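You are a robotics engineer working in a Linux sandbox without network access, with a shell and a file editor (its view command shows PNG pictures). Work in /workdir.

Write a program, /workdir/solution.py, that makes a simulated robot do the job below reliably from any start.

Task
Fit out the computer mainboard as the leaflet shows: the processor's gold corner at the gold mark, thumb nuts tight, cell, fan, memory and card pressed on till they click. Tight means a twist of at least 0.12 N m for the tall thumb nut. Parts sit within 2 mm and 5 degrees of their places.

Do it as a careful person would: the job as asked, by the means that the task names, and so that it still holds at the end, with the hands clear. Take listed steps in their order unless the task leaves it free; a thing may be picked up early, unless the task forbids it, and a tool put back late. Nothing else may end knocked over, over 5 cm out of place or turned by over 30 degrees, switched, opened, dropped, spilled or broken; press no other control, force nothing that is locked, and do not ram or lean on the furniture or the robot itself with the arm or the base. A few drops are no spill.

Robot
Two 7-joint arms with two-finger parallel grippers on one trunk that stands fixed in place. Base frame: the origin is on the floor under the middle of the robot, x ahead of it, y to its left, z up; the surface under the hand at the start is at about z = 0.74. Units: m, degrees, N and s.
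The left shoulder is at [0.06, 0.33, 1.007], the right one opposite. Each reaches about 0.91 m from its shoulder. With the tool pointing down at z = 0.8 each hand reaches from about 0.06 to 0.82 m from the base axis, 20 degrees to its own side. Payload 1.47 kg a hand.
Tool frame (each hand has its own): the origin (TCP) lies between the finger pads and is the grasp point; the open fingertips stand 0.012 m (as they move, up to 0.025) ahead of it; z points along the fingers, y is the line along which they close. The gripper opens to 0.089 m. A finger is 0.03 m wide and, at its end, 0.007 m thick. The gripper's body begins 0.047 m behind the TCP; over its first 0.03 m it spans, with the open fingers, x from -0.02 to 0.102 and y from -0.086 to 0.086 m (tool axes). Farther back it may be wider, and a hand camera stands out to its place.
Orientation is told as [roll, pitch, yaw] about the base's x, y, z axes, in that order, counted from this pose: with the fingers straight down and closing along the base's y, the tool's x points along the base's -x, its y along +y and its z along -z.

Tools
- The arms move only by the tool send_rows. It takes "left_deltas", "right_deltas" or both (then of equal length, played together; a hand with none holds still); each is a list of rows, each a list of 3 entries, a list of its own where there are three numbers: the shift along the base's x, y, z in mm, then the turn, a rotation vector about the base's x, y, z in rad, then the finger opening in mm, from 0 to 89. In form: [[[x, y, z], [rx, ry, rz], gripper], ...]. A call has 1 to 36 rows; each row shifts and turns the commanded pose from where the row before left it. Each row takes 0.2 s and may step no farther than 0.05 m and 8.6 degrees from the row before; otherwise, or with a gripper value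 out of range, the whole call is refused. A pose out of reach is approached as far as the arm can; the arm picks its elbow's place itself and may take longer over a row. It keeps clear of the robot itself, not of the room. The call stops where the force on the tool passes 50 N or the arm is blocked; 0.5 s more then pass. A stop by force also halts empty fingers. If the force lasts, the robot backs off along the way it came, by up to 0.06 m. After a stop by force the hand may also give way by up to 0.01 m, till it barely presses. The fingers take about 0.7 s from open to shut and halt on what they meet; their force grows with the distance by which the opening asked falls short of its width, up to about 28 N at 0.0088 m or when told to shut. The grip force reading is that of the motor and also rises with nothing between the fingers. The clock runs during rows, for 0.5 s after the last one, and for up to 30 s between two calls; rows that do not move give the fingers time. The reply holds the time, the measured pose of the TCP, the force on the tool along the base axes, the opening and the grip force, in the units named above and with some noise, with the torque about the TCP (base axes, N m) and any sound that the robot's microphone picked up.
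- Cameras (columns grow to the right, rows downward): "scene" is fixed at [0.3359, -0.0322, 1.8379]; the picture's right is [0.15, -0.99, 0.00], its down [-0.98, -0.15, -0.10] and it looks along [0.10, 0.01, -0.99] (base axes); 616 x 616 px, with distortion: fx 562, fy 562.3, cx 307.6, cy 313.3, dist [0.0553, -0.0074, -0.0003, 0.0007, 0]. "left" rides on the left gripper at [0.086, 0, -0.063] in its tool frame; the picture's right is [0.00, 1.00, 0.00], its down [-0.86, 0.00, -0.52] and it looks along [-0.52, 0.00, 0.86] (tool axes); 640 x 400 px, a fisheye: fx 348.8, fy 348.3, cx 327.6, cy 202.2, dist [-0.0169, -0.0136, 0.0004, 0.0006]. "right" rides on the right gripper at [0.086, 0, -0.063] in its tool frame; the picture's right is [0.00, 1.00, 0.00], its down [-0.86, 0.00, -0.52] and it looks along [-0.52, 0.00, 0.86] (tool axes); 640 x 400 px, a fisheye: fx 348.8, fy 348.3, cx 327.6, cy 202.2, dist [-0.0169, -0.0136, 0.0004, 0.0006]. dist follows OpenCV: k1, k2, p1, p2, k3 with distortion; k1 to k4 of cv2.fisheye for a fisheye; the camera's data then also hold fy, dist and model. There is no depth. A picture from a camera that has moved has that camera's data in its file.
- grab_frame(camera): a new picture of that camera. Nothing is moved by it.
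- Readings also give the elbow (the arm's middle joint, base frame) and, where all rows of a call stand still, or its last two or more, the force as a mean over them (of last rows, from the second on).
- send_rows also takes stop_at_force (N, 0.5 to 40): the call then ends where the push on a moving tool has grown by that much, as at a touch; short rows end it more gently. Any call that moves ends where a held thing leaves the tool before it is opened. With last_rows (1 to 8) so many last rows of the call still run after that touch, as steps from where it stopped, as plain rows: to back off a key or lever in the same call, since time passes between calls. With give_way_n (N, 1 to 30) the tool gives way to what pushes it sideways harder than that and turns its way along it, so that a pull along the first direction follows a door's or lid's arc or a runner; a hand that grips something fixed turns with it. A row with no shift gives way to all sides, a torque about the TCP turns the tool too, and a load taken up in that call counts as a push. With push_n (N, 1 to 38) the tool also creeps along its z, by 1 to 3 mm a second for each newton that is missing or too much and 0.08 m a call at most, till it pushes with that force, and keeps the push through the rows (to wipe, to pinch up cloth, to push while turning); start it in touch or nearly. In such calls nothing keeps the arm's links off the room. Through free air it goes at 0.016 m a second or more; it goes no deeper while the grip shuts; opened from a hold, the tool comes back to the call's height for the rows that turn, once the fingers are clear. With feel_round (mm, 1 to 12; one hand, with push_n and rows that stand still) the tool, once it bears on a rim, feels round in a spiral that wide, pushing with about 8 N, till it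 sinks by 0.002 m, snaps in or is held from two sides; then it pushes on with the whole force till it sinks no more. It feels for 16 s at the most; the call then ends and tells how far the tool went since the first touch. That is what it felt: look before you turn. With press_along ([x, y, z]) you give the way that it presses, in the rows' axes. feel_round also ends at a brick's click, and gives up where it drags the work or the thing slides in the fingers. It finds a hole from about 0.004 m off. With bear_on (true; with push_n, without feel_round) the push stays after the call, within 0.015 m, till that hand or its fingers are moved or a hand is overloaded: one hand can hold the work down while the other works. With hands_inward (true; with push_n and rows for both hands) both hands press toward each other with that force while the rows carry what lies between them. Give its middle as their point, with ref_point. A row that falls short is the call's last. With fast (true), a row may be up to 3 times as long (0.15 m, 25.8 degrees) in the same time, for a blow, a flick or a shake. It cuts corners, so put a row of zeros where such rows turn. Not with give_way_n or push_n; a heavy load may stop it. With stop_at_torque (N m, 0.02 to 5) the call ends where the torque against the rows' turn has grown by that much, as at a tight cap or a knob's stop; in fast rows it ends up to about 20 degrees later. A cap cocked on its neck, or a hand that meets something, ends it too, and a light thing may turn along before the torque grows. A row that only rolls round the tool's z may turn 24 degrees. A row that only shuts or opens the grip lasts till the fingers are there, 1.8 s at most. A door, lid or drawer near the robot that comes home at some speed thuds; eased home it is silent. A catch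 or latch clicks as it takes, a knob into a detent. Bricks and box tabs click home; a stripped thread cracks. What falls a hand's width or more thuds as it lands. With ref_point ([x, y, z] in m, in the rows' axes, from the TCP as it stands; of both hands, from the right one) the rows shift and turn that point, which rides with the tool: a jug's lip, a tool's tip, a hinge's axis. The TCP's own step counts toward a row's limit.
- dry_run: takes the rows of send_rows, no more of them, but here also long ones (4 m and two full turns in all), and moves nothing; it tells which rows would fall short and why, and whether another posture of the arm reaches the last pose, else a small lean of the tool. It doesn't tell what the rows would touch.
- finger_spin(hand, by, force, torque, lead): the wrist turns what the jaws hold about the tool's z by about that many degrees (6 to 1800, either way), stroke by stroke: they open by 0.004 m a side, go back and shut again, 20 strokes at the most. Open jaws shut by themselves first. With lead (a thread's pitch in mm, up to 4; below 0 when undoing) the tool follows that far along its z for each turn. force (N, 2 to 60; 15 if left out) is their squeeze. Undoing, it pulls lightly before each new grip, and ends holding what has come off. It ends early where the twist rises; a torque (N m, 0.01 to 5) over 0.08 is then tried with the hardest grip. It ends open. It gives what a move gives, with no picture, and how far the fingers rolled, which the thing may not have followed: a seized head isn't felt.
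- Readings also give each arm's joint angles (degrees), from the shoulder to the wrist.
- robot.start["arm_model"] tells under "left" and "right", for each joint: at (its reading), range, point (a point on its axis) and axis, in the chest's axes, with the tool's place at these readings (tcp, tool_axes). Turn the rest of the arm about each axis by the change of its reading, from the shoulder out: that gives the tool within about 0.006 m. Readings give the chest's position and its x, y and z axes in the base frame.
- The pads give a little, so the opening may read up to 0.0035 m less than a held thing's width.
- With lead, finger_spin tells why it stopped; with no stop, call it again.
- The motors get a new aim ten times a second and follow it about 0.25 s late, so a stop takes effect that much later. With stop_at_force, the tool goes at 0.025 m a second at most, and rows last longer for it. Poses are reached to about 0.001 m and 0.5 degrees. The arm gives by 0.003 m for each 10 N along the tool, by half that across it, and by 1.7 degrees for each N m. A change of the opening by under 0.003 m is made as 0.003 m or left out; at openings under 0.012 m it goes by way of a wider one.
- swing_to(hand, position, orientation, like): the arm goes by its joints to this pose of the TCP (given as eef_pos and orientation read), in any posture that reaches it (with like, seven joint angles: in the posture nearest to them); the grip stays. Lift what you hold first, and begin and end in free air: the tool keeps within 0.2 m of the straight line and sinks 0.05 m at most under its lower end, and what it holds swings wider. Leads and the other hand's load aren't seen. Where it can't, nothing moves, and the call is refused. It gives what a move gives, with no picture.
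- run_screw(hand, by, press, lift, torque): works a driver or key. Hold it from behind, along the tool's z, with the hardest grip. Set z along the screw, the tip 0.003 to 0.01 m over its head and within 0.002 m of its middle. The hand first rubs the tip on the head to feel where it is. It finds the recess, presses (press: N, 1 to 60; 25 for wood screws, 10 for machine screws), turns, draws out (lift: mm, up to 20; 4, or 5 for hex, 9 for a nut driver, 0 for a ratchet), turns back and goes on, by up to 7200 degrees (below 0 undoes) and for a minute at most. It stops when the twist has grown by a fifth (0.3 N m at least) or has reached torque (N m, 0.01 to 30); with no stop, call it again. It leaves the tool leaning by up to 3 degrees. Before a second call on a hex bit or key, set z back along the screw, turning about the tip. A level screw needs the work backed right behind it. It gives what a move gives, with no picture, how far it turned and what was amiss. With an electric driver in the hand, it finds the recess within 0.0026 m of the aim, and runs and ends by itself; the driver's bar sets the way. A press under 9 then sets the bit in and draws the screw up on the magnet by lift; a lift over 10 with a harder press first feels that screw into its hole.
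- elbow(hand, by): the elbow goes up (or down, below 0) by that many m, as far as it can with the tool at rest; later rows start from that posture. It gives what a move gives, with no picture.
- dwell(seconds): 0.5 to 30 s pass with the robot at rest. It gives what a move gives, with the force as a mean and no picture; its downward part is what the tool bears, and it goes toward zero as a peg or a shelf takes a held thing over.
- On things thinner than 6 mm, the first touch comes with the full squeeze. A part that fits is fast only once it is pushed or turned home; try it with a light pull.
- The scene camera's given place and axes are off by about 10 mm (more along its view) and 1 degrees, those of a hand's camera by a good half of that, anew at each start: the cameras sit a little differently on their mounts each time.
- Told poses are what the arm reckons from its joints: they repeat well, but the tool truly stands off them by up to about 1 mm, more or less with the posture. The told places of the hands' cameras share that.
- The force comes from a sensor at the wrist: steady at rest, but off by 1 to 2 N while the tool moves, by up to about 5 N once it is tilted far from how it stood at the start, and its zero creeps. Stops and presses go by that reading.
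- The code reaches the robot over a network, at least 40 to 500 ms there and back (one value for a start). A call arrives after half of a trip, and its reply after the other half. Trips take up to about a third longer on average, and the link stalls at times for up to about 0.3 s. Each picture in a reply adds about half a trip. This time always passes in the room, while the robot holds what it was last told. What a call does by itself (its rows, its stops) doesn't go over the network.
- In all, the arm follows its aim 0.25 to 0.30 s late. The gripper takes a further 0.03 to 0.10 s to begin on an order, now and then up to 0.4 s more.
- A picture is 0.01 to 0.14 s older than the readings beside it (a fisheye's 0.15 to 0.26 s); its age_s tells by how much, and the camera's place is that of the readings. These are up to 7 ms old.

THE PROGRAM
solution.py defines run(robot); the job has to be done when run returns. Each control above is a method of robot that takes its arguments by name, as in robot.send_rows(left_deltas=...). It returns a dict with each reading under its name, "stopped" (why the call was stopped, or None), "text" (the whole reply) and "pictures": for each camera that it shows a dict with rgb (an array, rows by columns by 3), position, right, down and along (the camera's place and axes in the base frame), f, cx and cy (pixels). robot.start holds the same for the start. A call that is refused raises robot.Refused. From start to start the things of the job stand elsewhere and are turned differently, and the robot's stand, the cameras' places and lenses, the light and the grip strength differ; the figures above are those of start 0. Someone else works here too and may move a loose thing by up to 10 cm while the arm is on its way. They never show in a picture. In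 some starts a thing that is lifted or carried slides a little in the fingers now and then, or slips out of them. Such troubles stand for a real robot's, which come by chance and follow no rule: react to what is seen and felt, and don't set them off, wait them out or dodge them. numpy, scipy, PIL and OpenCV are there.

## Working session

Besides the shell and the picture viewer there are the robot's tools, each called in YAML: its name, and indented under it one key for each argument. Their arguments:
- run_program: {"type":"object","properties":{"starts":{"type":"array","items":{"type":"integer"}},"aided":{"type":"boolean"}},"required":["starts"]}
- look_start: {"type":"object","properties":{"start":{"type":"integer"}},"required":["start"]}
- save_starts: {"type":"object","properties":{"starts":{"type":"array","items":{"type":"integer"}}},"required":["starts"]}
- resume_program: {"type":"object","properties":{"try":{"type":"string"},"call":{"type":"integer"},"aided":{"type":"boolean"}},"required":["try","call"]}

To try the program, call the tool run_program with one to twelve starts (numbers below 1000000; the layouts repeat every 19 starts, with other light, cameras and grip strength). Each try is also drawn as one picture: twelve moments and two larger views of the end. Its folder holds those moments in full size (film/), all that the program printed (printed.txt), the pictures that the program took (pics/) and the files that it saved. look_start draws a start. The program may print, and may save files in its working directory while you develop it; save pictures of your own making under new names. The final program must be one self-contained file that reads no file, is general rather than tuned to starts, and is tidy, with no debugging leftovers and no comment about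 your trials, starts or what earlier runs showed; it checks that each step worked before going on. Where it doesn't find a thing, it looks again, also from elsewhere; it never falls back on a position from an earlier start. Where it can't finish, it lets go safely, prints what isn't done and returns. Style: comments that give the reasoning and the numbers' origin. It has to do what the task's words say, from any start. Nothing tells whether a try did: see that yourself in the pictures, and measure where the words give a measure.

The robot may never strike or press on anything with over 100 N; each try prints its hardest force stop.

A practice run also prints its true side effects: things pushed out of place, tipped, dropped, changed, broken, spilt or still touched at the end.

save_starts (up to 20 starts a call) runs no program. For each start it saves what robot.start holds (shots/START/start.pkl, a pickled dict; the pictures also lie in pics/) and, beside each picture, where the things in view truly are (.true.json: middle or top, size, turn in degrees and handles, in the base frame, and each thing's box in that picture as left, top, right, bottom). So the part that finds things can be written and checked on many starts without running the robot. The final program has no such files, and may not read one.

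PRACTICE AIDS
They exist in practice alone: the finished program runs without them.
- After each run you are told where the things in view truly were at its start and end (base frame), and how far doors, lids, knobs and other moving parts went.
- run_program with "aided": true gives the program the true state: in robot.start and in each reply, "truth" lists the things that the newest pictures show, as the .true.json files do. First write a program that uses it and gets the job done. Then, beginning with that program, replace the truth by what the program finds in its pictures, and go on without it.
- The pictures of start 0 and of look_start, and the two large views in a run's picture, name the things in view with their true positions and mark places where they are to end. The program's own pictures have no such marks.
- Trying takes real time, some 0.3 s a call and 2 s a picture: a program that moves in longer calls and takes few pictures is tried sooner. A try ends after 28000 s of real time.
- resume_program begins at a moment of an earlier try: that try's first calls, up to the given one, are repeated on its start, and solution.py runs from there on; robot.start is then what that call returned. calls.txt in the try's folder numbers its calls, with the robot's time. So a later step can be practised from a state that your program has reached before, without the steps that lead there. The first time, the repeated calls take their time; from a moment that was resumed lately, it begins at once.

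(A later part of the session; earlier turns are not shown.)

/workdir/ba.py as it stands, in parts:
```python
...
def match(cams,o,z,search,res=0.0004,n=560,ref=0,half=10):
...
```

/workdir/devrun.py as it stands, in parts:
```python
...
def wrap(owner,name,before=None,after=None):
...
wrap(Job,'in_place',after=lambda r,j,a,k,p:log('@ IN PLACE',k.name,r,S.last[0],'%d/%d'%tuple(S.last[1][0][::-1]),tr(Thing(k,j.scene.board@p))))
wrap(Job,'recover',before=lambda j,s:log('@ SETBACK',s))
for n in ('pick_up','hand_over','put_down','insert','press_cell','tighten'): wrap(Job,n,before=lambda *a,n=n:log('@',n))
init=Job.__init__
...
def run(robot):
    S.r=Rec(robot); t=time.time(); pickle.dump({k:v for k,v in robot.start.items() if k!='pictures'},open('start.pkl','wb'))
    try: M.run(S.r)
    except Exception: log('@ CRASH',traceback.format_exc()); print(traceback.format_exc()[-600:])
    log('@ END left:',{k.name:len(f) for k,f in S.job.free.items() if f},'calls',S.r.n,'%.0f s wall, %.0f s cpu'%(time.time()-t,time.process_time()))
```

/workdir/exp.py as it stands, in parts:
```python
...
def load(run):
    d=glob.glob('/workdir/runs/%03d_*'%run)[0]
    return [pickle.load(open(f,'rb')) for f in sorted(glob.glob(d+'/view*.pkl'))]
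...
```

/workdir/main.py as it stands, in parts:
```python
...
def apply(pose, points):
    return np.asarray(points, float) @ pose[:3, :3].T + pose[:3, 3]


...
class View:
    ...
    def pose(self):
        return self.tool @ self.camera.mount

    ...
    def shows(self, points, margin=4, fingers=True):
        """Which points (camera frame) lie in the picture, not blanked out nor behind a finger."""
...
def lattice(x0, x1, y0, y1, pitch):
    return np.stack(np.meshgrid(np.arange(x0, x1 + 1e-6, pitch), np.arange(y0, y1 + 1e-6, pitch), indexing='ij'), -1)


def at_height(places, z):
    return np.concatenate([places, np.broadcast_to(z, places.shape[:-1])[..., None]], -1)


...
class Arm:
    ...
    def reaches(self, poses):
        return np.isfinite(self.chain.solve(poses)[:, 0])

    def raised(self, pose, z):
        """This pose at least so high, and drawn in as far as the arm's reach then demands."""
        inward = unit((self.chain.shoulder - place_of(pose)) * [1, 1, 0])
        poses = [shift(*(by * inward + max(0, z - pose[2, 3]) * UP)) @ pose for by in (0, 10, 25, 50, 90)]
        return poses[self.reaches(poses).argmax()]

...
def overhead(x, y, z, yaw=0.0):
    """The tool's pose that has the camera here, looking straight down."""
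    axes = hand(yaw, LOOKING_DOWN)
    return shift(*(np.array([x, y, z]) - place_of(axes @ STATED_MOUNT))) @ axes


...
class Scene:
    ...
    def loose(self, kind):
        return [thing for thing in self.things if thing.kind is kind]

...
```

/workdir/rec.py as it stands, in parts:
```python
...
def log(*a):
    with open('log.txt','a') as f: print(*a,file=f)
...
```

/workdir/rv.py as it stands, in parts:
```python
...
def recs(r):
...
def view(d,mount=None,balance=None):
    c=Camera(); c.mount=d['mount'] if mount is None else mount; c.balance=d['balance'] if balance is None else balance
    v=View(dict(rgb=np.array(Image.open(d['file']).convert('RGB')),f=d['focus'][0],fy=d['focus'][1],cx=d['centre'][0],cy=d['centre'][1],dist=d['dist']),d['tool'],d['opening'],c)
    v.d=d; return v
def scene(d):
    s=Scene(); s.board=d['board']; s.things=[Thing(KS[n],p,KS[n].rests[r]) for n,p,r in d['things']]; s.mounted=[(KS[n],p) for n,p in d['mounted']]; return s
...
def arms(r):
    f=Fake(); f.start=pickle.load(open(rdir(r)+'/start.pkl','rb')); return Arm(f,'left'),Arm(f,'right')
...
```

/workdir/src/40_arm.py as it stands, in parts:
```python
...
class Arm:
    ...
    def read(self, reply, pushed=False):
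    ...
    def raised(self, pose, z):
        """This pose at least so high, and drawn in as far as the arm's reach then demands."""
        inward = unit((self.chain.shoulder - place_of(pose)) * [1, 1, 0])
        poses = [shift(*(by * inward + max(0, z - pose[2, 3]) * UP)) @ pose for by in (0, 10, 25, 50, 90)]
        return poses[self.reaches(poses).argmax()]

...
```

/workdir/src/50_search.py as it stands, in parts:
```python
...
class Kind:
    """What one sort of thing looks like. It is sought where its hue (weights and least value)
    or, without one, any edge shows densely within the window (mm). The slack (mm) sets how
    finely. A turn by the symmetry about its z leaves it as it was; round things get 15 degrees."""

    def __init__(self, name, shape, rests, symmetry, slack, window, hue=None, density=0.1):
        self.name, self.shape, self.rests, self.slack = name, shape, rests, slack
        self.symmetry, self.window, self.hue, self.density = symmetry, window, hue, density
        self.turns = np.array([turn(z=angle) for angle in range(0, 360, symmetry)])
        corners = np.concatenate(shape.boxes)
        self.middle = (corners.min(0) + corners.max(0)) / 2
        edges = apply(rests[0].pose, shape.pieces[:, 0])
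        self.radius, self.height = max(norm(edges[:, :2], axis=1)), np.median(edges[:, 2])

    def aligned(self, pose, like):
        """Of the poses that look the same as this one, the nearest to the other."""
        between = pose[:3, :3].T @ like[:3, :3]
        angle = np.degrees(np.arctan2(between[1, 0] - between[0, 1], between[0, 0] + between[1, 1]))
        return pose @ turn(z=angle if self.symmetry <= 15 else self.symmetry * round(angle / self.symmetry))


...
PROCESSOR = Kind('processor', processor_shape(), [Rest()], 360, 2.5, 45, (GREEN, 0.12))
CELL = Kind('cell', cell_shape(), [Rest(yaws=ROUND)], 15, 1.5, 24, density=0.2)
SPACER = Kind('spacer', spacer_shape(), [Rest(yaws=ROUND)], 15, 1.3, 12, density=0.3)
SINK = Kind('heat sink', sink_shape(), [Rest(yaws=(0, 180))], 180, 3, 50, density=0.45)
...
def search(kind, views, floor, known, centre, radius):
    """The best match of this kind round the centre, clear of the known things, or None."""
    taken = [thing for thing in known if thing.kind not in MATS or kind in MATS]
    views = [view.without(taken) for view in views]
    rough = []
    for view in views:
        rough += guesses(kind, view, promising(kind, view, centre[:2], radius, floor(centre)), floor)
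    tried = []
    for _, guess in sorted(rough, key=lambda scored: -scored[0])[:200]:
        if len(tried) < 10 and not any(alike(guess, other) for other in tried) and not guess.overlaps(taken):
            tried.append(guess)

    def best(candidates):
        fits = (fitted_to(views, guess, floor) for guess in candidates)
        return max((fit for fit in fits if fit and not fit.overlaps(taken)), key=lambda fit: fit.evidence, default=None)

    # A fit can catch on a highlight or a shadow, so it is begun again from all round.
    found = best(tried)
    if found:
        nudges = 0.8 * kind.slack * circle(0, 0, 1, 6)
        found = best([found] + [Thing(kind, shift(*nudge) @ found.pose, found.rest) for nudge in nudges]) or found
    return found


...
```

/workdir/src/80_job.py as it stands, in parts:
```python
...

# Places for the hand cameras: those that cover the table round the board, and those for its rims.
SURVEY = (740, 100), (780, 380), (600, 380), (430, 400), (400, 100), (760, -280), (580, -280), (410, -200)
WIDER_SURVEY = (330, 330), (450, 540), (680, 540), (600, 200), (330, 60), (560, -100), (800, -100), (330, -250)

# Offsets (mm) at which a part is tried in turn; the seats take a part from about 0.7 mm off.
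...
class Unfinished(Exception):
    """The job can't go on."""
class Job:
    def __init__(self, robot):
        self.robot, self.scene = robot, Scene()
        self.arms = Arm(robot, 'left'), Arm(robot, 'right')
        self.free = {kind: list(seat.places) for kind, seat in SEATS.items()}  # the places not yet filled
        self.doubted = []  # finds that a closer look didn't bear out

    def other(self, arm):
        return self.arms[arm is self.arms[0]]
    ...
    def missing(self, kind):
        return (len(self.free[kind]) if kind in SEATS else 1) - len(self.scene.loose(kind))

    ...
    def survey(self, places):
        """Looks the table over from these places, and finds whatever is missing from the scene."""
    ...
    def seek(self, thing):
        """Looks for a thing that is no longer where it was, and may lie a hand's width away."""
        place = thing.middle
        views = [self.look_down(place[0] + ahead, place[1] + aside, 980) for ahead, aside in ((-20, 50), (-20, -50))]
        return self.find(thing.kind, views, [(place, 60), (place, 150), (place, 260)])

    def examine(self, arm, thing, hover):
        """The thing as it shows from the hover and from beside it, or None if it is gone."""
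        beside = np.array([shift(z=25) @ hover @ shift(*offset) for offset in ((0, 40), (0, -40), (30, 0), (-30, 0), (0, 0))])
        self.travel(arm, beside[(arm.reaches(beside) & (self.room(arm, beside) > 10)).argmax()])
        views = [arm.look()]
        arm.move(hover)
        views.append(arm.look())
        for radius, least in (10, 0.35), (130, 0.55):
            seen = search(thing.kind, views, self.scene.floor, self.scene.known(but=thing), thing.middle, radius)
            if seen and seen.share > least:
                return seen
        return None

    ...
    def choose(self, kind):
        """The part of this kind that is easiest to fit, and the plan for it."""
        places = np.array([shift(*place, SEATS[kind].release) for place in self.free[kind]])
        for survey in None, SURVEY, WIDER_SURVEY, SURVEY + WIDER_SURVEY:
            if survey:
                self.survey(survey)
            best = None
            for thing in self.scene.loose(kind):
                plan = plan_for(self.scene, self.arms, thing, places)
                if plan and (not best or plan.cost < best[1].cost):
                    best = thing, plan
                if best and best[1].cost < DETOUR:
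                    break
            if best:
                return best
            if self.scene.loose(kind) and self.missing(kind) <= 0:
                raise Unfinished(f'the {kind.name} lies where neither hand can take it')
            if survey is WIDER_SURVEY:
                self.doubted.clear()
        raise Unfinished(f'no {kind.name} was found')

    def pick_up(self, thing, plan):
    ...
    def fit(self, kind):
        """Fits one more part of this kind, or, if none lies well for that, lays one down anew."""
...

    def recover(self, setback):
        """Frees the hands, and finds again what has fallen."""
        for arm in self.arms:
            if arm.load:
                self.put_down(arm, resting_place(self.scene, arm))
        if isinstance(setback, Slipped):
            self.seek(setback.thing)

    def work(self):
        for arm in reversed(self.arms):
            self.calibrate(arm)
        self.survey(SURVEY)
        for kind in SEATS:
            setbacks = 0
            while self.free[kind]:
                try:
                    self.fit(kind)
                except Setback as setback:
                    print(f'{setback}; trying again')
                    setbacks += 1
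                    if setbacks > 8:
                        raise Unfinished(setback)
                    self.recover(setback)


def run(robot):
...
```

```bash
cd /workdir && cat > c2.py <<'EOF'
from rv import *
import json
R=recs('21_0'); v=view(R[12]); A=arms('21_0')
T={}
for s in range(19):
    for f in glob.glob('shots/%d/**/*scene*.true.json'%s,recursive=True):
        j=json.load(open(f)); j=j if isinstance(j,list) else j.get('things',j)
        for t in j: T.setdefault(t['name'],[]).append(np.multiply(t.get('centre',[0,0,0]),1000))
for k,p in T.items(): p=np.array(p); print(k,len(p),p.min(0)[:2],p.max(0)[:2])
g=lattice(290,880,-430,540,10)
def cover(x,y,yaw=0,z=1000.):
    a=A[y<0]; t=a.raised(overhead(x,y,z,yaw),0)
    if not a.reaches(t[None])[0]: return None
    w=copy.copy(v); w.tool=t
    P=apply(inv(w.pose),at_height(g,748.)).reshape(-1,3)
    sh=w.shows(P).reshape(g.shape[:2])&(norm(g-w.pose[:2,3],axis=-1)<215)
    return cv2.erode(np.uint8(sh),np.ones((3,3)),borderValue=1)
print('reach');
for x in range(300,460,20): print(x,''.join('x' if cover(x,y) is not None else '.' for y in range(560,-320,-20)))
C={}
for x in range(340,800,20):
    for y in range(-280,540,20):
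        c=cover(x,y)
        if c is not None: C[x,y]=c
W=np.ones(g.shape[:2]); W[(abs(g[...,0]-620)<70)&(abs(g[...,1]-30)<60)]=0; W[(g[...,0]>840)]*=0.2;  W[(g[...,0]<330)]*=0.5
rng=np.random.default_rng(0); keys=list(C); M=np.array([C[k].ravel()>0 for k in keys]); w=W.ravel()
for n in (10,12):
  best=None
  for trial in range(12):
    S=list(rng.choice(len(keys),n))
    for it in range(6):
        for i in range(n):
            rest=M[S[:i]+S[i+1:]].sum(0); gain=w*np.where(rest==0,1,np.where(rest==1,0.1,0)); S[i]=int(np.argmax(M@gain))
    miss=(w*~M[S].any(0)).sum()
    if best is None or miss<best[0]: best=miss,S
  print(n,best[0],sorted(keys[i] for i in best[1]))
  Cc=M[best[1]].sum(0).reshape(g.shape[:2])
  for i in range(g.shape[0]-1,-1,-3): print('%4d'%g[i,0,0],''.join(str(c) if c else '.' for c in Cc[i,::-2]))
EOF
python3 c2.py
```

```text
computer mainboard 19 [582. -35.] [683. 108.]
processor 19 [457. 151.] [610. 305.]
finned heat sink 19 [ 337. -239.] [563. 184.]
nylon spacer 76 [388. -57.] [808. 493.]
coin cell 19 [469. 236.] [610. 390.]
tall thumb nut 76 [564.  77.] [860. 544.]
square fan 19 [ 383. -421.] [ 595. -120.]
memory stick 38 [ 613. -299.] [739. -48.]
network card 19 [ 628. -441.] [ 814. -113.]
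reach
300 xxx..................xxxxxxxxxxxxxxx........
320 xxxx................xxxxxxxxxxxxxxxxx.......
340 xxxx................xxxxxxxxxxxxxxxxx.......
360 xxxxx..............xxxxxxxxxxxxxxxxxxx......
380 xxxxxx............xxxxxxxxxxxxxxxxxxxxx.....
400 xxxxxxx..........xxxxxxxxxxxxxxxxxxxxxxx....
420 xxxxxxxxx......xxxxxxxxxxxxxxxxxxxxxxxxxxx..
440 xxxxxxxxxxxxxxxxxxxxxxxxxxxxxxxxxxxxxxxxxxxx
10 151.7 [(340, -160), (340, 160), (360, 520), (420, -240), (500, 180), (560, -220), (580, 340), (700, 40), (720, -260), (740, 360)]
 880 ..111111111111111.................1..........11..
 850 .11111111111111111.1..........11.111111111111111.
 820 1111111111111111112111111111111122111111111111111
 790 1111111111111111122111111111111222211111111111111
 760 1111111111111111222211111111111222211111111111111
 730 1111211111111112322211111111112222221111111111111
 700 1112221112111223333211111111112233332111211222111
 670 1122221112111222333211...1..112333332111211122211
 640 11111111121122223433221112...22333321111211122221
 610 111111111222222223222111121..11112211111211111111
 580 1111111112222222222221111211.11111111111111111111
 550 1111111..1211222222221111111111122222222222222211
 520 1111111..1211122222211111111111222211121112222221
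 490 1121111121211211112211112211122222211121222222221
 460 1111111112212221112111222222212222222232222211211
 430 1111111112222221112111222223222222222232222221111
 400 1111111111221111112111111132222222221112112221111
 370 1111111111221111112111111122222222221112111222111
 340 11..111112221111111111111222222222211112111222111
 310 11...11111211111...1..1111222211...1..12111111.1.
12 56.2 [(340, -40), (340, 500), (380, -200), (380, 120), (420, -260), (440, 340), (580, -220), (600, -20), (600, 360), (740, -260), (740, 40), (740, 360)]
 880 ..111111111111111.111111111111111111111111111111.
 850 .111111111111111121111111111111122111111111111111
 820 1111111111111111222111111111111222211111111111111
 790 1111111111111111222111111111111222211111111111111
 760 1111111111111111222211111111111222221111111111111
 730 1122222222222223322212222222223343331111111221111
 700 2222221112111222332222111211122444443111211122211
 670 2222221112111222333222111211123444433211211122221
 640 2111111112111111121211111211122223222221211111111
 610 1111111112111111112211111211122222222221211111111
 580 1111221112112222222211111...211222222221111111111
 550 1122221112111222222111111...111123322221122222221
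 520 1222211112111223333322221111211244433332223332221
 490 1111111222111222232211121111222222333232222222221
 460 2222222222212222222221222222333333333332222222211
 430 2222222222222222222222222222334333333332222222211
 400 2222222111211122222232222222334433333221211222221
 370 1222222111222122222222222223333433333222211122221
 340 1111111111212111111112111222333433221211111122221
 310 ..1..1111121211111..121112112321221112111111111.1
```

```bash
cd /workdir && awk '/@ tighten/{c++} c==1' runs/021_start4/log.txt | head -75 | sed -e 's/ q \[[^]]*\]//; s/, /,/g' | cut -c1-200
```

```text
@ tighten
@ stroke right g0(w18 c0.0) 29
#309 t=599 R swing   -> [612.6,-3.7,860.8] [-0.1,0.0,-44.8] F [0.1,-0.2,-0.2] T [0.01,0.0,0.0] o24.5 0.0  (2.0s)
#310 t=601 R send_ 3 rows [0. 0. 0.] 0deg g26.2  -> [612.4,-3.6,860.6] [-0.2,0.0,-44.9] F [0.1,-0.2,-0.3] T [0.01,0.02,0.0] o24.5 0.1  (1.6s)
#311 pic right
@ board [617.8  15.7 756.5] yaw -90.0 tilt 0.0 0.93 of 316 [-0.1 -0.1  0.1  0.  -0.  -0. ]
#312 t=602 R send_ 3 rows [ -0.1  -0.2 -11.2] 0deg g26.2  -> [611.8,-3.6,849.0] [-0.1,0.0,-44.9] F [0.0,0.1,-0.1] T [-0.01,-0.01,0.0] o24.5 0.0  (1.6s)
#313 t=606 R send_ 12 rows [  0.5  -0.2 -13.6] 0deg g26.2 {'stop_at_force': 5} -> [612.5,-3.7,834.8] [0.2,-0.2,-44.9] F [0.2,0.1,-0.2] T [-0.01,0.03,-0.01] o24.5 0.0  (4.2s)
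#314 t=607 R send_ 3 rows [0 0 0] 0deg g7.7  -> [612.2,-3.6,835.0] [0.5,0.2,-45.4] F [-1.2,-0.1,0.0] T [-0.01,0.03,0.01] o17.3 27.3  (5.1s)
#315 t=611 R send_ 11 rows [ 0.   0.  -0.5] 210deg g7.7 {'stop_at_torque': 0.1} -> [612.5,-4.4,834.5] [0.2,-0.1,104.8] F [-0.6,-2.5,0.0] T [0.0,0.03,-0.02] o17.3 26.7  (17.6s)
#316 t=612 R send_ 3 rows [0 0 0] 0deg g26.2  -> [612.4,-3.8,834.7] [0.2,-0.1,104.8] F [0.1,0.1,-0.3] T [0.0,0.0,0.0] o26.5 0.0  (2.5s)
#317 t=616 R send_ 11 rows [0. 0. 0.] 210deg g26.2  -> [612.1,-4.1,834.9] [0.4,-0.2,-45.1] F [0.0,0.1,-0.2] T [-0.02,-0.01,-0.01] o26.5 0.0  (2.7s)
#318 t=617 R send_ 3 rows [0 0 0] 0deg g7.7  -> [612.3,-4.0,835.0] [0.3,-0.2,-45.1] F [0.0,0.3,-0.2] T [-0.04,0.0,-0.01] o17.3 26.3  (4.1s)
#319 t=621 R send_ 11 rows [ 0.   0.  -0.5] 210deg g7.7 {'stop_at_torque': 0.1} -> [612.4,-3.9,834.4] [0.3,-0.2,104.9] F [0.6,0.0,-0.4] T [0.04,-0.01,-0.01] o17.3 27.1  (20.0s)
#320 t=624 R send_ 3 rows [0 0 0] 0deg g26.2  -> [612.3,-3.8,834.7] [0.3,-0.2,104.9] F [0.0,0.1,-0.2] T [-0.02,0.0,-0.01] o26.5 0.0  (4.4s)
#321 t=627 R send_ 11 rows [0. 0. 0.] 210deg g26.2  -> [612.5,-3.5,835.6] [0.4,-0.1,-45.2] F [0.3,0.1,-0.5] T [-0.02,0.03,-0.01] o26.5 0.1  (2.8s)
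#322 t=629 R send_ 3 rows [0 0 0] 0deg g7.7  -> [612.1,-3.8,835.2] [0.3,-0.1,-45.3] F [-1.2,-1.3,0.1] T [-0.04,0.03,-0.01] o17.3 26.9  (5.3s)
#323 t=632 R send_ 11 rows [ 0.   0.  -0.5] 210deg g7.7 {'stop_at_torque': 0.1} -> [612.3,-3.8,834.4] [0.3,0.1,104.8] F [0.0,0.0,-0.4] T [0.05,0.05,-0.02] o17.3 26.4  (11.6s)
#324 t=633 R send_ 3 rows [0 0 0] 0deg g26.2  -> [612.3,-3.8,834.4] [0.3,0.1,104.9] F [0.2,-0.1,-0.3] T [0.01,0.04,0.0] o26.5 0.1  (3.2s)
#325 t=636 R send_ 11 rows [0. 0. 0.] 210deg g26.2  -> [612.3,-4.0,835.6] [0.2,-0.2,-45.3] F [0.1,0.0,-0.2] T [0.0,0.02,0.0] o26.5 0.2  (3.9s)
#326 t=638 R send_ 3 rows [0 0 0] 0deg g7.7  -> [612.4,-4.1,835.4] [0.2,-0.2,-45.4] F [0.1,0.0,-0.2] T [-0.02,0.02,-0.01] o17.3 26.7  (4.0s)
#327 t=641 R send_ 11 rows [ 0.   0.  -0.5] 210deg g7.7 {'stop_at_torque': 0.1} -> [612.2,-3.7,834.7] [0.3,-0.2,104.7] F [0.4,0.2,-0.2] T [-0.01,0.03,-0.02] o17.3 26.6  (10.6s)
#328 t=643 R send_ 3 rows [0 0 0] 0deg g26.2  -> [612.2,-3.7,834.7] [0.3,-0.2,104.7] F [0.2,0.1,-0.2] T [-0.02,0.02,0.0] o26.5 0.1  (2.4s)
#329 t=646 R send_ 11 rows [0. 0. 0.] 210deg g26.2  -> [612.4,-4.0,834.7] [0.5,0.1,-45.1] F [0.3,0.1,0.0] T [-0.01,0.05,0.0] o26.5 0.1  (2.8s)
#330 t=647 R send_ 3 rows [0 0 0] 0deg g7.7  -> [612.1,-3.9,834.6] [0.4,0.2,-45.2] F [-0.5,-0.5,0.1] T [-0.05,0.04,-0.02] o17.3 26.5  (4.5s)
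#331 t=652 R send_ 11 rows [ 0.   0.  -0.5] 210deg g7.7 {'stop_at_torque': 0.1} -> [612.5,-4.2,834.1] [0.2,-0.1,104.8] F [1.1,0.4,-2.3] T [-0.03,-0.01,-0.02] o17.3 26.6  (15.8s)
#332 t=654 R send_ 3 rows [0 0 0] 0deg g26.2  -> [612.4,-4.3,834.9] [0.2,-0.1,104.8] F [0.1,0.0,-0.1] T [-0.01,0.01,-0.01] o26.5 0.0  (2.8s)
#333 t=657 R send_ 11 rows [0. 0. 0.] 210deg g26.2  -> [612.4,-4.1,834.4] [0.2,0.0,-45.2] F [0.2,0.1,-0.1] T [-0.01,0.02,0.0] o26.5 0.2  (2.5s)
#334 t=659 R send_ 3 rows [0 0 0] 0deg g7.7  -> [612.5,-4.2,834.7] [0.2,0.0,-45.3] F [0.1,0.0,0.0] T [-0.02,0.04,0.0] o17.3 26.4  (3.2s)
#335 t=662 R send_ 11 rows [ 0.   0.  -0.5] 210deg g7.7 {'stop_at_torque': 0.1} -> [612.4,-3.9,834.2] [0.3,-0.1,104.8] F [1.1,0.6,-2.0] T [-0.02,-0.02,-0.01] o17.3 26.8  (13.6s)
#336 t=665 R send_ 3 rows [0 0 0] 0deg g26.2  -> [612.2,-3.8,835.1] [0.3,-0.1,104.8] F [0.2,0.1,-0.2] T [-0.02,0.03,0.0] o26.5 0.0  (4.4s)
#337 t=668 R send_ 11 rows [0. 0. 0.] 210deg g26.2  -> [611.8,-3.5,835.1] [0.2,-0.2,-45.3] F [0.1,0.0,-0.3] T [0.01,0.01,0.0] o26.5 0.0  (3.3s)
#338 t=670 R send_ 3 rows [0 0 0] 0deg g7.7  -> [612.4,-4.2,835.2] [0.2,-0.1,-45.4] F [-0.1,-0.2,-0.1] T [0.0,0.03,-0.01] o17.5 26.4  (4.5s)
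#339 t=673 R send_ 11 rows [ 0.   0.  -0.5] 210deg g7.7 {'stop_at_torque': 0.1} -> [612.2,-3.6,834.6] [0.2,0.1,104.8] F [0.1,0.3,-0.1] T [0.05,0.02,-0.02] o17.5 26.5  (11.8s)
#340 t=675 R send_ 3 rows [0 0 0] 0deg g26.2  -> [612.2,-3.5,834.6] [0.2,0.1,104.8] F [0.2,0.1,-0.1] T [-0.01,0.01,0.0] o26.5 0.1  (2.5s)
#341 t=678 R send_ 11 rows [0. 0. 0.] 210deg g26.2  -> [612.5,-4.2,835.3] [0.4,0.0,-45.2] F [-0.1,0.1,-0.3] T [-0.01,-0.02,-0.01] o26.5 0.0  (3.3s)
#342 t=680 R send_ 3 rows [0 0 0] 0deg g7.7  -> [612.1,-4.0,835.6] [0.3,0.0,-45.1] F [-0.3,-1.7,0.6] T [-0.01,0.04,-0.02] o17.3 26.6  (4.5s)
#343 t=684 R send_ 11 rows [ 0.   0.  -0.5] 210deg g7.7 {'stop_at_torque': 0.1} -> [612.3,-4.0,835.0] [0.3,-0.1,104.8] F [0.3,0.0,-0.1] T [-0.02,0.04,0.0] o17.3 26.7  (16.7s)
#344 t=685 R send_ 3 rows [0 0 0] 0deg g26.2  -> [612.3,-4.0,834.9] [0.3,-0.1,104.8] F [0.2,0.0,-0.2] T [-0.01,0.04,0.01] o26.5 0.0  (2.6s)
#345 t=688 R send_ 11 rows [0. 0. 0.] 210deg g26.2  -> [612.6,-4.1,834.8] [0.4,-0.2,-45.4] F [0.2,0.0,-0.1] T [0.0,0.03,0.0] o26.5 0.0  (2.3s)
#346 t=690 R send_ 3 rows [0 0 0] 0deg g7.7  -> [612.3,-4.2,834.7] [0.4,-0.2,-45.4] F [-0.9,-0.8,0.0] T [-0.03,0.05,-0.01] o17.5 26.3  (3.9s)
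#347 t=694 R send_ 11 rows [ 0.   0.  -0.5] 210deg g7.7 {'stop_at_torque': 0.1} -> [612.3,-3.7,834.0] [0.3,0.0,104.6] F [1.0,0.4,-2.0] T [0.02,0.01,-0.02] o17.5 26.9  (15.1s)
#348 t=697 R send_ 3 rows [0 0 0] 0deg g26.2  -> [612.2,-3.8,834.9] [0.3,0.0,104.6] F [0.3,0.1,0.0] T [-0.01,0.04,0.0] o26.5 0.1  (3.3s)
#349 t=700 R send_ 11 rows [0. 0. 0.] 210deg g26.2  -> [611.9,-3.9,835.4] [0.6,0.1,-45.2] F [0.3,0.1,0.0] T [0.0,0.06,0.0] o26.5 0.1  (2.4s)
#350 t=701 R send_ 3 rows [0 0 0] 0deg g7.7  -> [611.8,-3.9,835.2] [0.6,0.1,-45.3] F [0.3,-0.1,0.1] T [0.02,0.04,-0.01] o17.5 26.3  (4.1s)
#351 t=706 R send_ 15 rows [ 0.   0.  -0.5] 210deg g7.7 {'stop_at_torque': 0.1} -> [612.4,-4.4,834.6] [0.3,-0.1,104.8] F [-0.2,-0.3,0.0] T [0.02,0.04,-0.01] o17.3 26.6  (15.2s)
#352 t=707 R send_ 3 rows [0 0 0] 0deg g26.2  -> [612.4,-4.4,834.6] [0.3,-0.1,104.8] F [0.3,0.1,-0.1] T [-0.01,0.04,0.01] o26.5 0.1  (3.0s)
#353 t=710 R send_ 11 rows [0. 0. 0.] 210deg g26.2  -> [612.1,-3.5,834.4] [0.2,-0.1,-45.0] F [0.2,0.0,-0.1] T [0.0,0.03,0.0] o26.5 0.2  (2.9s)
#354 t=712 R send_ 3 rows [0 0 0] 0deg g7.7  -> [612.1,-3.6,834.5] [0.2,0.0,-45.2] F [-0.5,-0.5,0.2] T [-0.05,0.06,-0.01] o17.3 26.7  (3.2s)
#355 t=714 R send_ 15 rows [ 0.   0.  -0.3] 210deg g7.7 {'stop_at_torque': 0.1} -> [612.5,-3.6,834.3] [0.2,0.0,-123.0] F [-0.4,-0.4,0.1] T [-0.05,-0.02,-0.1] o17.3 26.4 ['stopped in row 7 (right hand)
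#356 t=716 R send_ 3 rows [0 0 0] 0deg g26.2  -> [612.5,-3.6,834.3] [0.2,0.0,-122.9] F [0.1,-0.1,-0.1] T [0.01,0.02,0.0] o26.5 0.1  (2.5s)
#357 t=718 R send_ 5 rows [ 0. -0.  0.] 78deg g26.2  -> [612.6,-3.4,834.6] [0.1,-0.1,-45.1] F [0.1,0.1,-0.1] T [0.0,0.02,0.0] o26.5 0.0  (1.4s)
#358 t=719 R send_ 3 rows [-0.3 -0.4 -3.8] 0deg g26.2  -> [611.7,-3.9,830.6] [0.1,-0.1,-45.3] F [0.2,-0.1,-0.1] T [0.01,0.03,0.01] o26.5 0.0  (1.4s)
#359 t=721 R send_ 3 rows [0 0 0] 0deg g7.7  -> [611.8,-3.8,830.8] [0.1,-0.1,-45.3] F [1.0,0.6,0.0] T [0.01,0.02,0.01] o18.0 27.1  (3.1s)
#360 t=725 R send_ 36 rows [ 0.   0.  -0.2] 108deg g7.7 {'stop_at_torque': 0.2} -> [612.2,-4.3,830.7] [0.1,0.0,-72.4] F [0.2,0.2,0.2] T [0.02,0.03,-0.06] o17.5 27.0 ['stopped in row 10 (right hand): t
#361 t=726 R send_ 3 rows [0 0 0] 0deg g26.2  -> [612.2,-4.3,830.7] [0.1,0.0,-72.3] F [0.2,0.0,0.0] T [0.01,0.04,0.0] o26.5 0.1  (2.7s)
#362 t=728 R send_ 3 rows [ 0. -0.  0.] 27deg g26.2  -> [612.2,-4.3,830.7] [0.1,-0.1,-45.0] F [0.2,0.0,-0.1] T [0.01,0.02,-0.01] o26.5 0.0  (1.0s)
#363 t=730 R send_ 3 rows [ 0.1  0.5 -0.1] 0deg g26.2  -> [612.3,-3.9,830.7] [0.1,-0.1,-45.1] F [0.2,0.1,0.0] T [0.0,0.03,-0.01] o26.5 0.0  (1.0s)
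#364 t=731 R send_ 3 rows [0 0 0] 0deg g7.7  -> [612.0,-3.6,830.8] [0.1,-0.2,-45.1] F [-0.5,-2.2,0.5] T [-0.02,0.05,0.0] o17.5 26.4  (2.6s)
#365 t=732 R send_ 36 rows [ 0.  -0.  -0.1] 108deg g7.7 {'stop_at_torque': 0.2} -> [611.5,-3.0,830.7] [0.0,-0.2,-46.9] F [-0.3,0.1,0.0] T [0.0,0.03,-0.05] o18.0 27.1 ['stopped in row 3 (right hand): t
#366 t=734 R send_ 3 rows [0 0 0] 0deg g26.2  -> [611.7,-3.3,830.6] [0.0,-0.2,-46.8] F [0.3,0.0,-0.1] T [0.01,0.04,0.01] o26.5 0.0  (2.2s)
#367 t=736 R send_ 4 rows [ 0.2 -0.3 44.9] 0deg g26.2  -> [611.8,-4.2,875.6] [0.0,-0.2,-46.8] F [0.1,0.0,-0.1] T [0.01,0.02,0.0] o26.5 0.1  (1.0s)
#368 pic right
@ board [617.6  15.9 756.3] yaw -90.0 tilt 0.0 0.94 of 319 [-0.2  0.2 -0.1  0.  -0.   0. ]
@ IN PLACE thumb nut True [ 0.1 -0.1  0.1  0.   0.1  0. ] 52/67  TRUE-mid [-0.1 -0.4  0.5] tilt 0 yaw -144.0
@ PLAN thumb nut [797.3 247.8 748.1] left g13(w10 c4.0) > g0(w18 c0.0)  cost 4.9 to [-55.5  -5.5  18.7] 4s 04:53:18
@ pick_up
#369 t=743 R swing   -> [329.7,-320.3,980.0] [-0.1,0.0,179.9] F [0.5,0.0,0.0] T [-0.01,0.07,-0.01] o26.5 0.0  (4.6s)
#370 t=745 R send_ 3 rows [0. 0. 0.] 0deg g26.2  -> [330.0,-320.3,979.7] [-0.1,0.0,-180.0] F [0.3,-0.1,-0.1] T [0.0,0.04,0.0] o26.5 0.0  (1.3s)
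#371 t=748 L swing   -> [772.6,282.5,841.3] [-0.2,17.7,-127.1] F [0.4,-0.3,-0.3] T [0.06,0.03,0.03] o26.0 0.1  (3.0s)
#372 t=751 L send_ 3 rows [0. 0. 0.] 0deg g25.8  -> [772.8,281.2,842.4] [-0.2,17.7,-127.1] F [0.2,-0.1,-0.5] T [0.05,0.0,0.02] o26.0 0.1  (1.4s)
#373 pic left
#374 t=753 L send_ 4 rows [ 32. -24. -25.] 0deg g25.8  -> [804.4,257.6,817.2] [-0.1,17.8,-127.0] F [0.5,0.1,-0.2] T [0.0,0.05,0.02] o26.0 0.0  (1.7s)
#375 pic left
@ examine thumb nut [810.6 265.5 744.2] yaw -124.1 tilt 80.6 share 0.57 ev 29 rest 0 TRUE-mid [-0.2  0.2  0.2] tilt 83 yaw 53.0 moved [-0.1  0.1 -0.3]
```

```bash
cd /workdir && python3 - <<'EOF'
import re
def sub(f,a,b,n=1):
    s=open(f).read(); assert s.count(a)>=1,(f,a); open(f,'w').write(s.replace(a,b) if n==0 else s.replace(a,b,n))
f='src/50_search.py'
sub(f,'''    finely. A turn by the symmetry about its z leaves it as it was; round things get 15 degrees."""

    def __init__(self, name, shape, rests, symmetry, slack, window, hue=None, density=0.1):
        self.name, self.shape, self.rests, self.slack = name, shape, rests, slack
''','''    finely. A turn by the symmetry about its z leaves it as it was; round things get 15 degrees.
    A small, plain outline fits clutter rather well, so a greater share of it has to match."""

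    def __init__(self, name, shape, rests, symmetry, slack, window, hue=None, density=0.1, share=0.35):
        self.name, self.shape, self.rests, self.slack, self.share = name, shape, rests, slack, share
''')
sub(f,"15, 1.5, 24, density=0.2)","15, 1.5, 24, density=0.2, share=0.55)")
sub(f,"15, 1.3, 12, density=0.3)","15, 1.3, 12, density=0.3, share=0.66)")
sub(f,"    return found\n","    return found if found and found.share > kind.share else None\n")
f='src/40_arm.py'
sub(f,'"""This pose at least so high, and drawn in as far as the arm\'s reach then demands."""','"""This pose at least so high, and drawn in or out as far as the arm\'s reach then demands."""')
sub(f,"for by in (0, 10, 25, 50, 90)]","for by in (0, 10, 25, 50, 90, -30, -70, -120)]")
f='src/80_job.py'
sub(f,'''# Places for the hand cameras: those that cover the table round the board, and those for its rims.
SURVEY = (740, 100), (780, 380), (600, 380), (430, 400), (400, 100), (760, -280), (580, -280), (410, -200)
WIDER_SURVEY = (330, 330), (450, 540), (680, 540), (600, 200), (330, 60), (560, -100), (800, -100), (330, -250)
''','''# Places for the hand cameras that together cover the table. The fingers hide a part of each
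# picture, so when something is missing, the table is looked over again from shifted places.
SURVEY = np.array([(740, 60), (770, 400), (600, 360), (440, 420), (440, 270), (360, 120),
                   (750, -270), (580, -220), (420, -260), (340, -60)])
SURVEY_SHIFTS = (0, 0), (-60, 70), (50, -70)
''')
sub(f,"        for radius, least in (10, 0.35), (130, 0.55):","        for radius, least in (10, 0), (130, 0.55):")
sub(f,'''        for survey in None, SURVEY, WIDER_SURVEY, SURVEY + WIDER_SURVEY:
            if survey:
                self.survey(survey)
''','''        for offset in None, *SURVEY_SHIFTS[::-1]:
            if offset:
                self.scene.things = [thing for thing in self.scene.things if thing.kind is not kind]
                self.survey(SURVEY + offset)
''')
sub(f,'''            if self.scene.loose(kind) and self.missing(kind) <= 0:
                raise Unfinished(f'the {kind.name} lies where neither hand can take it')
            if survey is WIDER_SURVEY:
                self.doubted.clear()
        raise Unfinished(f'no {kind.name} was found')
''','''            if offset:
                self.doubted.clear()
        raise Unfinished(f'the {kind.name} lies where neither hand can take it' if self.scene.loose(kind) else f'no {kind.name} was found')
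''')
sub(f,'''        if isinstance(setback, Slipped):
            self.seek(setback.thing)
''','''        while self.lost:
            self.seek(self.lost.pop())
''')
sub(f,"    def recover(self, setback):","    def recover(self):")
sub(f,'''                try:
                    self.fit(kind)
                except Setback as setback:
                    print(f'{setback}; trying again')
                    setbacks += 1
                    if setbacks > 8:
                        raise Unfinished(setback)
                    self.recover(setback)
''','''                try:
                    self.recover()
                    self.fit(kind)
                except Setback as setback:
                    print(f'{setback}; trying again')
                    if isinstance(setback, Slipped):
                        self.lost.append(setback.thing)
                    setbacks += 1
                    if setbacks > 10:
                        raise Unfinished(setback)
''')
sub(f,"        self.doubted = []  # finds that a closer look didn't bear out\n","        self.doubted = []  # finds that a closer look didn't bear out\n        self.lost = []  # things that have left the fingers, where that was noticed\n")
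f='devrun.py'
sub(f,"wrap(Job,'recover',before=lambda j,s:log('@ SETBACK',s))\n","M.print=lambda *a:(log('@ PRINT',*a),print(*a))\n")
sub(f,"%(time.time()-t,time.process_time()))","%(time.time()-t,time.process_time()),'%d MB'%(__import__('resource').getrusage(0).ru_maxrss/1024))")
EOF
python3 -c "
import dev
print(dev.SURVEY)"
```

```text
[[ 740   60]
 [ 770  400]
 [ 600  360]
 [ 440  420]
 [ 440  270]
 [ 360  120]
 [ 750 -270]
 [ 580 -220]
 [ 420 -260]
 [ 340  -60]]
```

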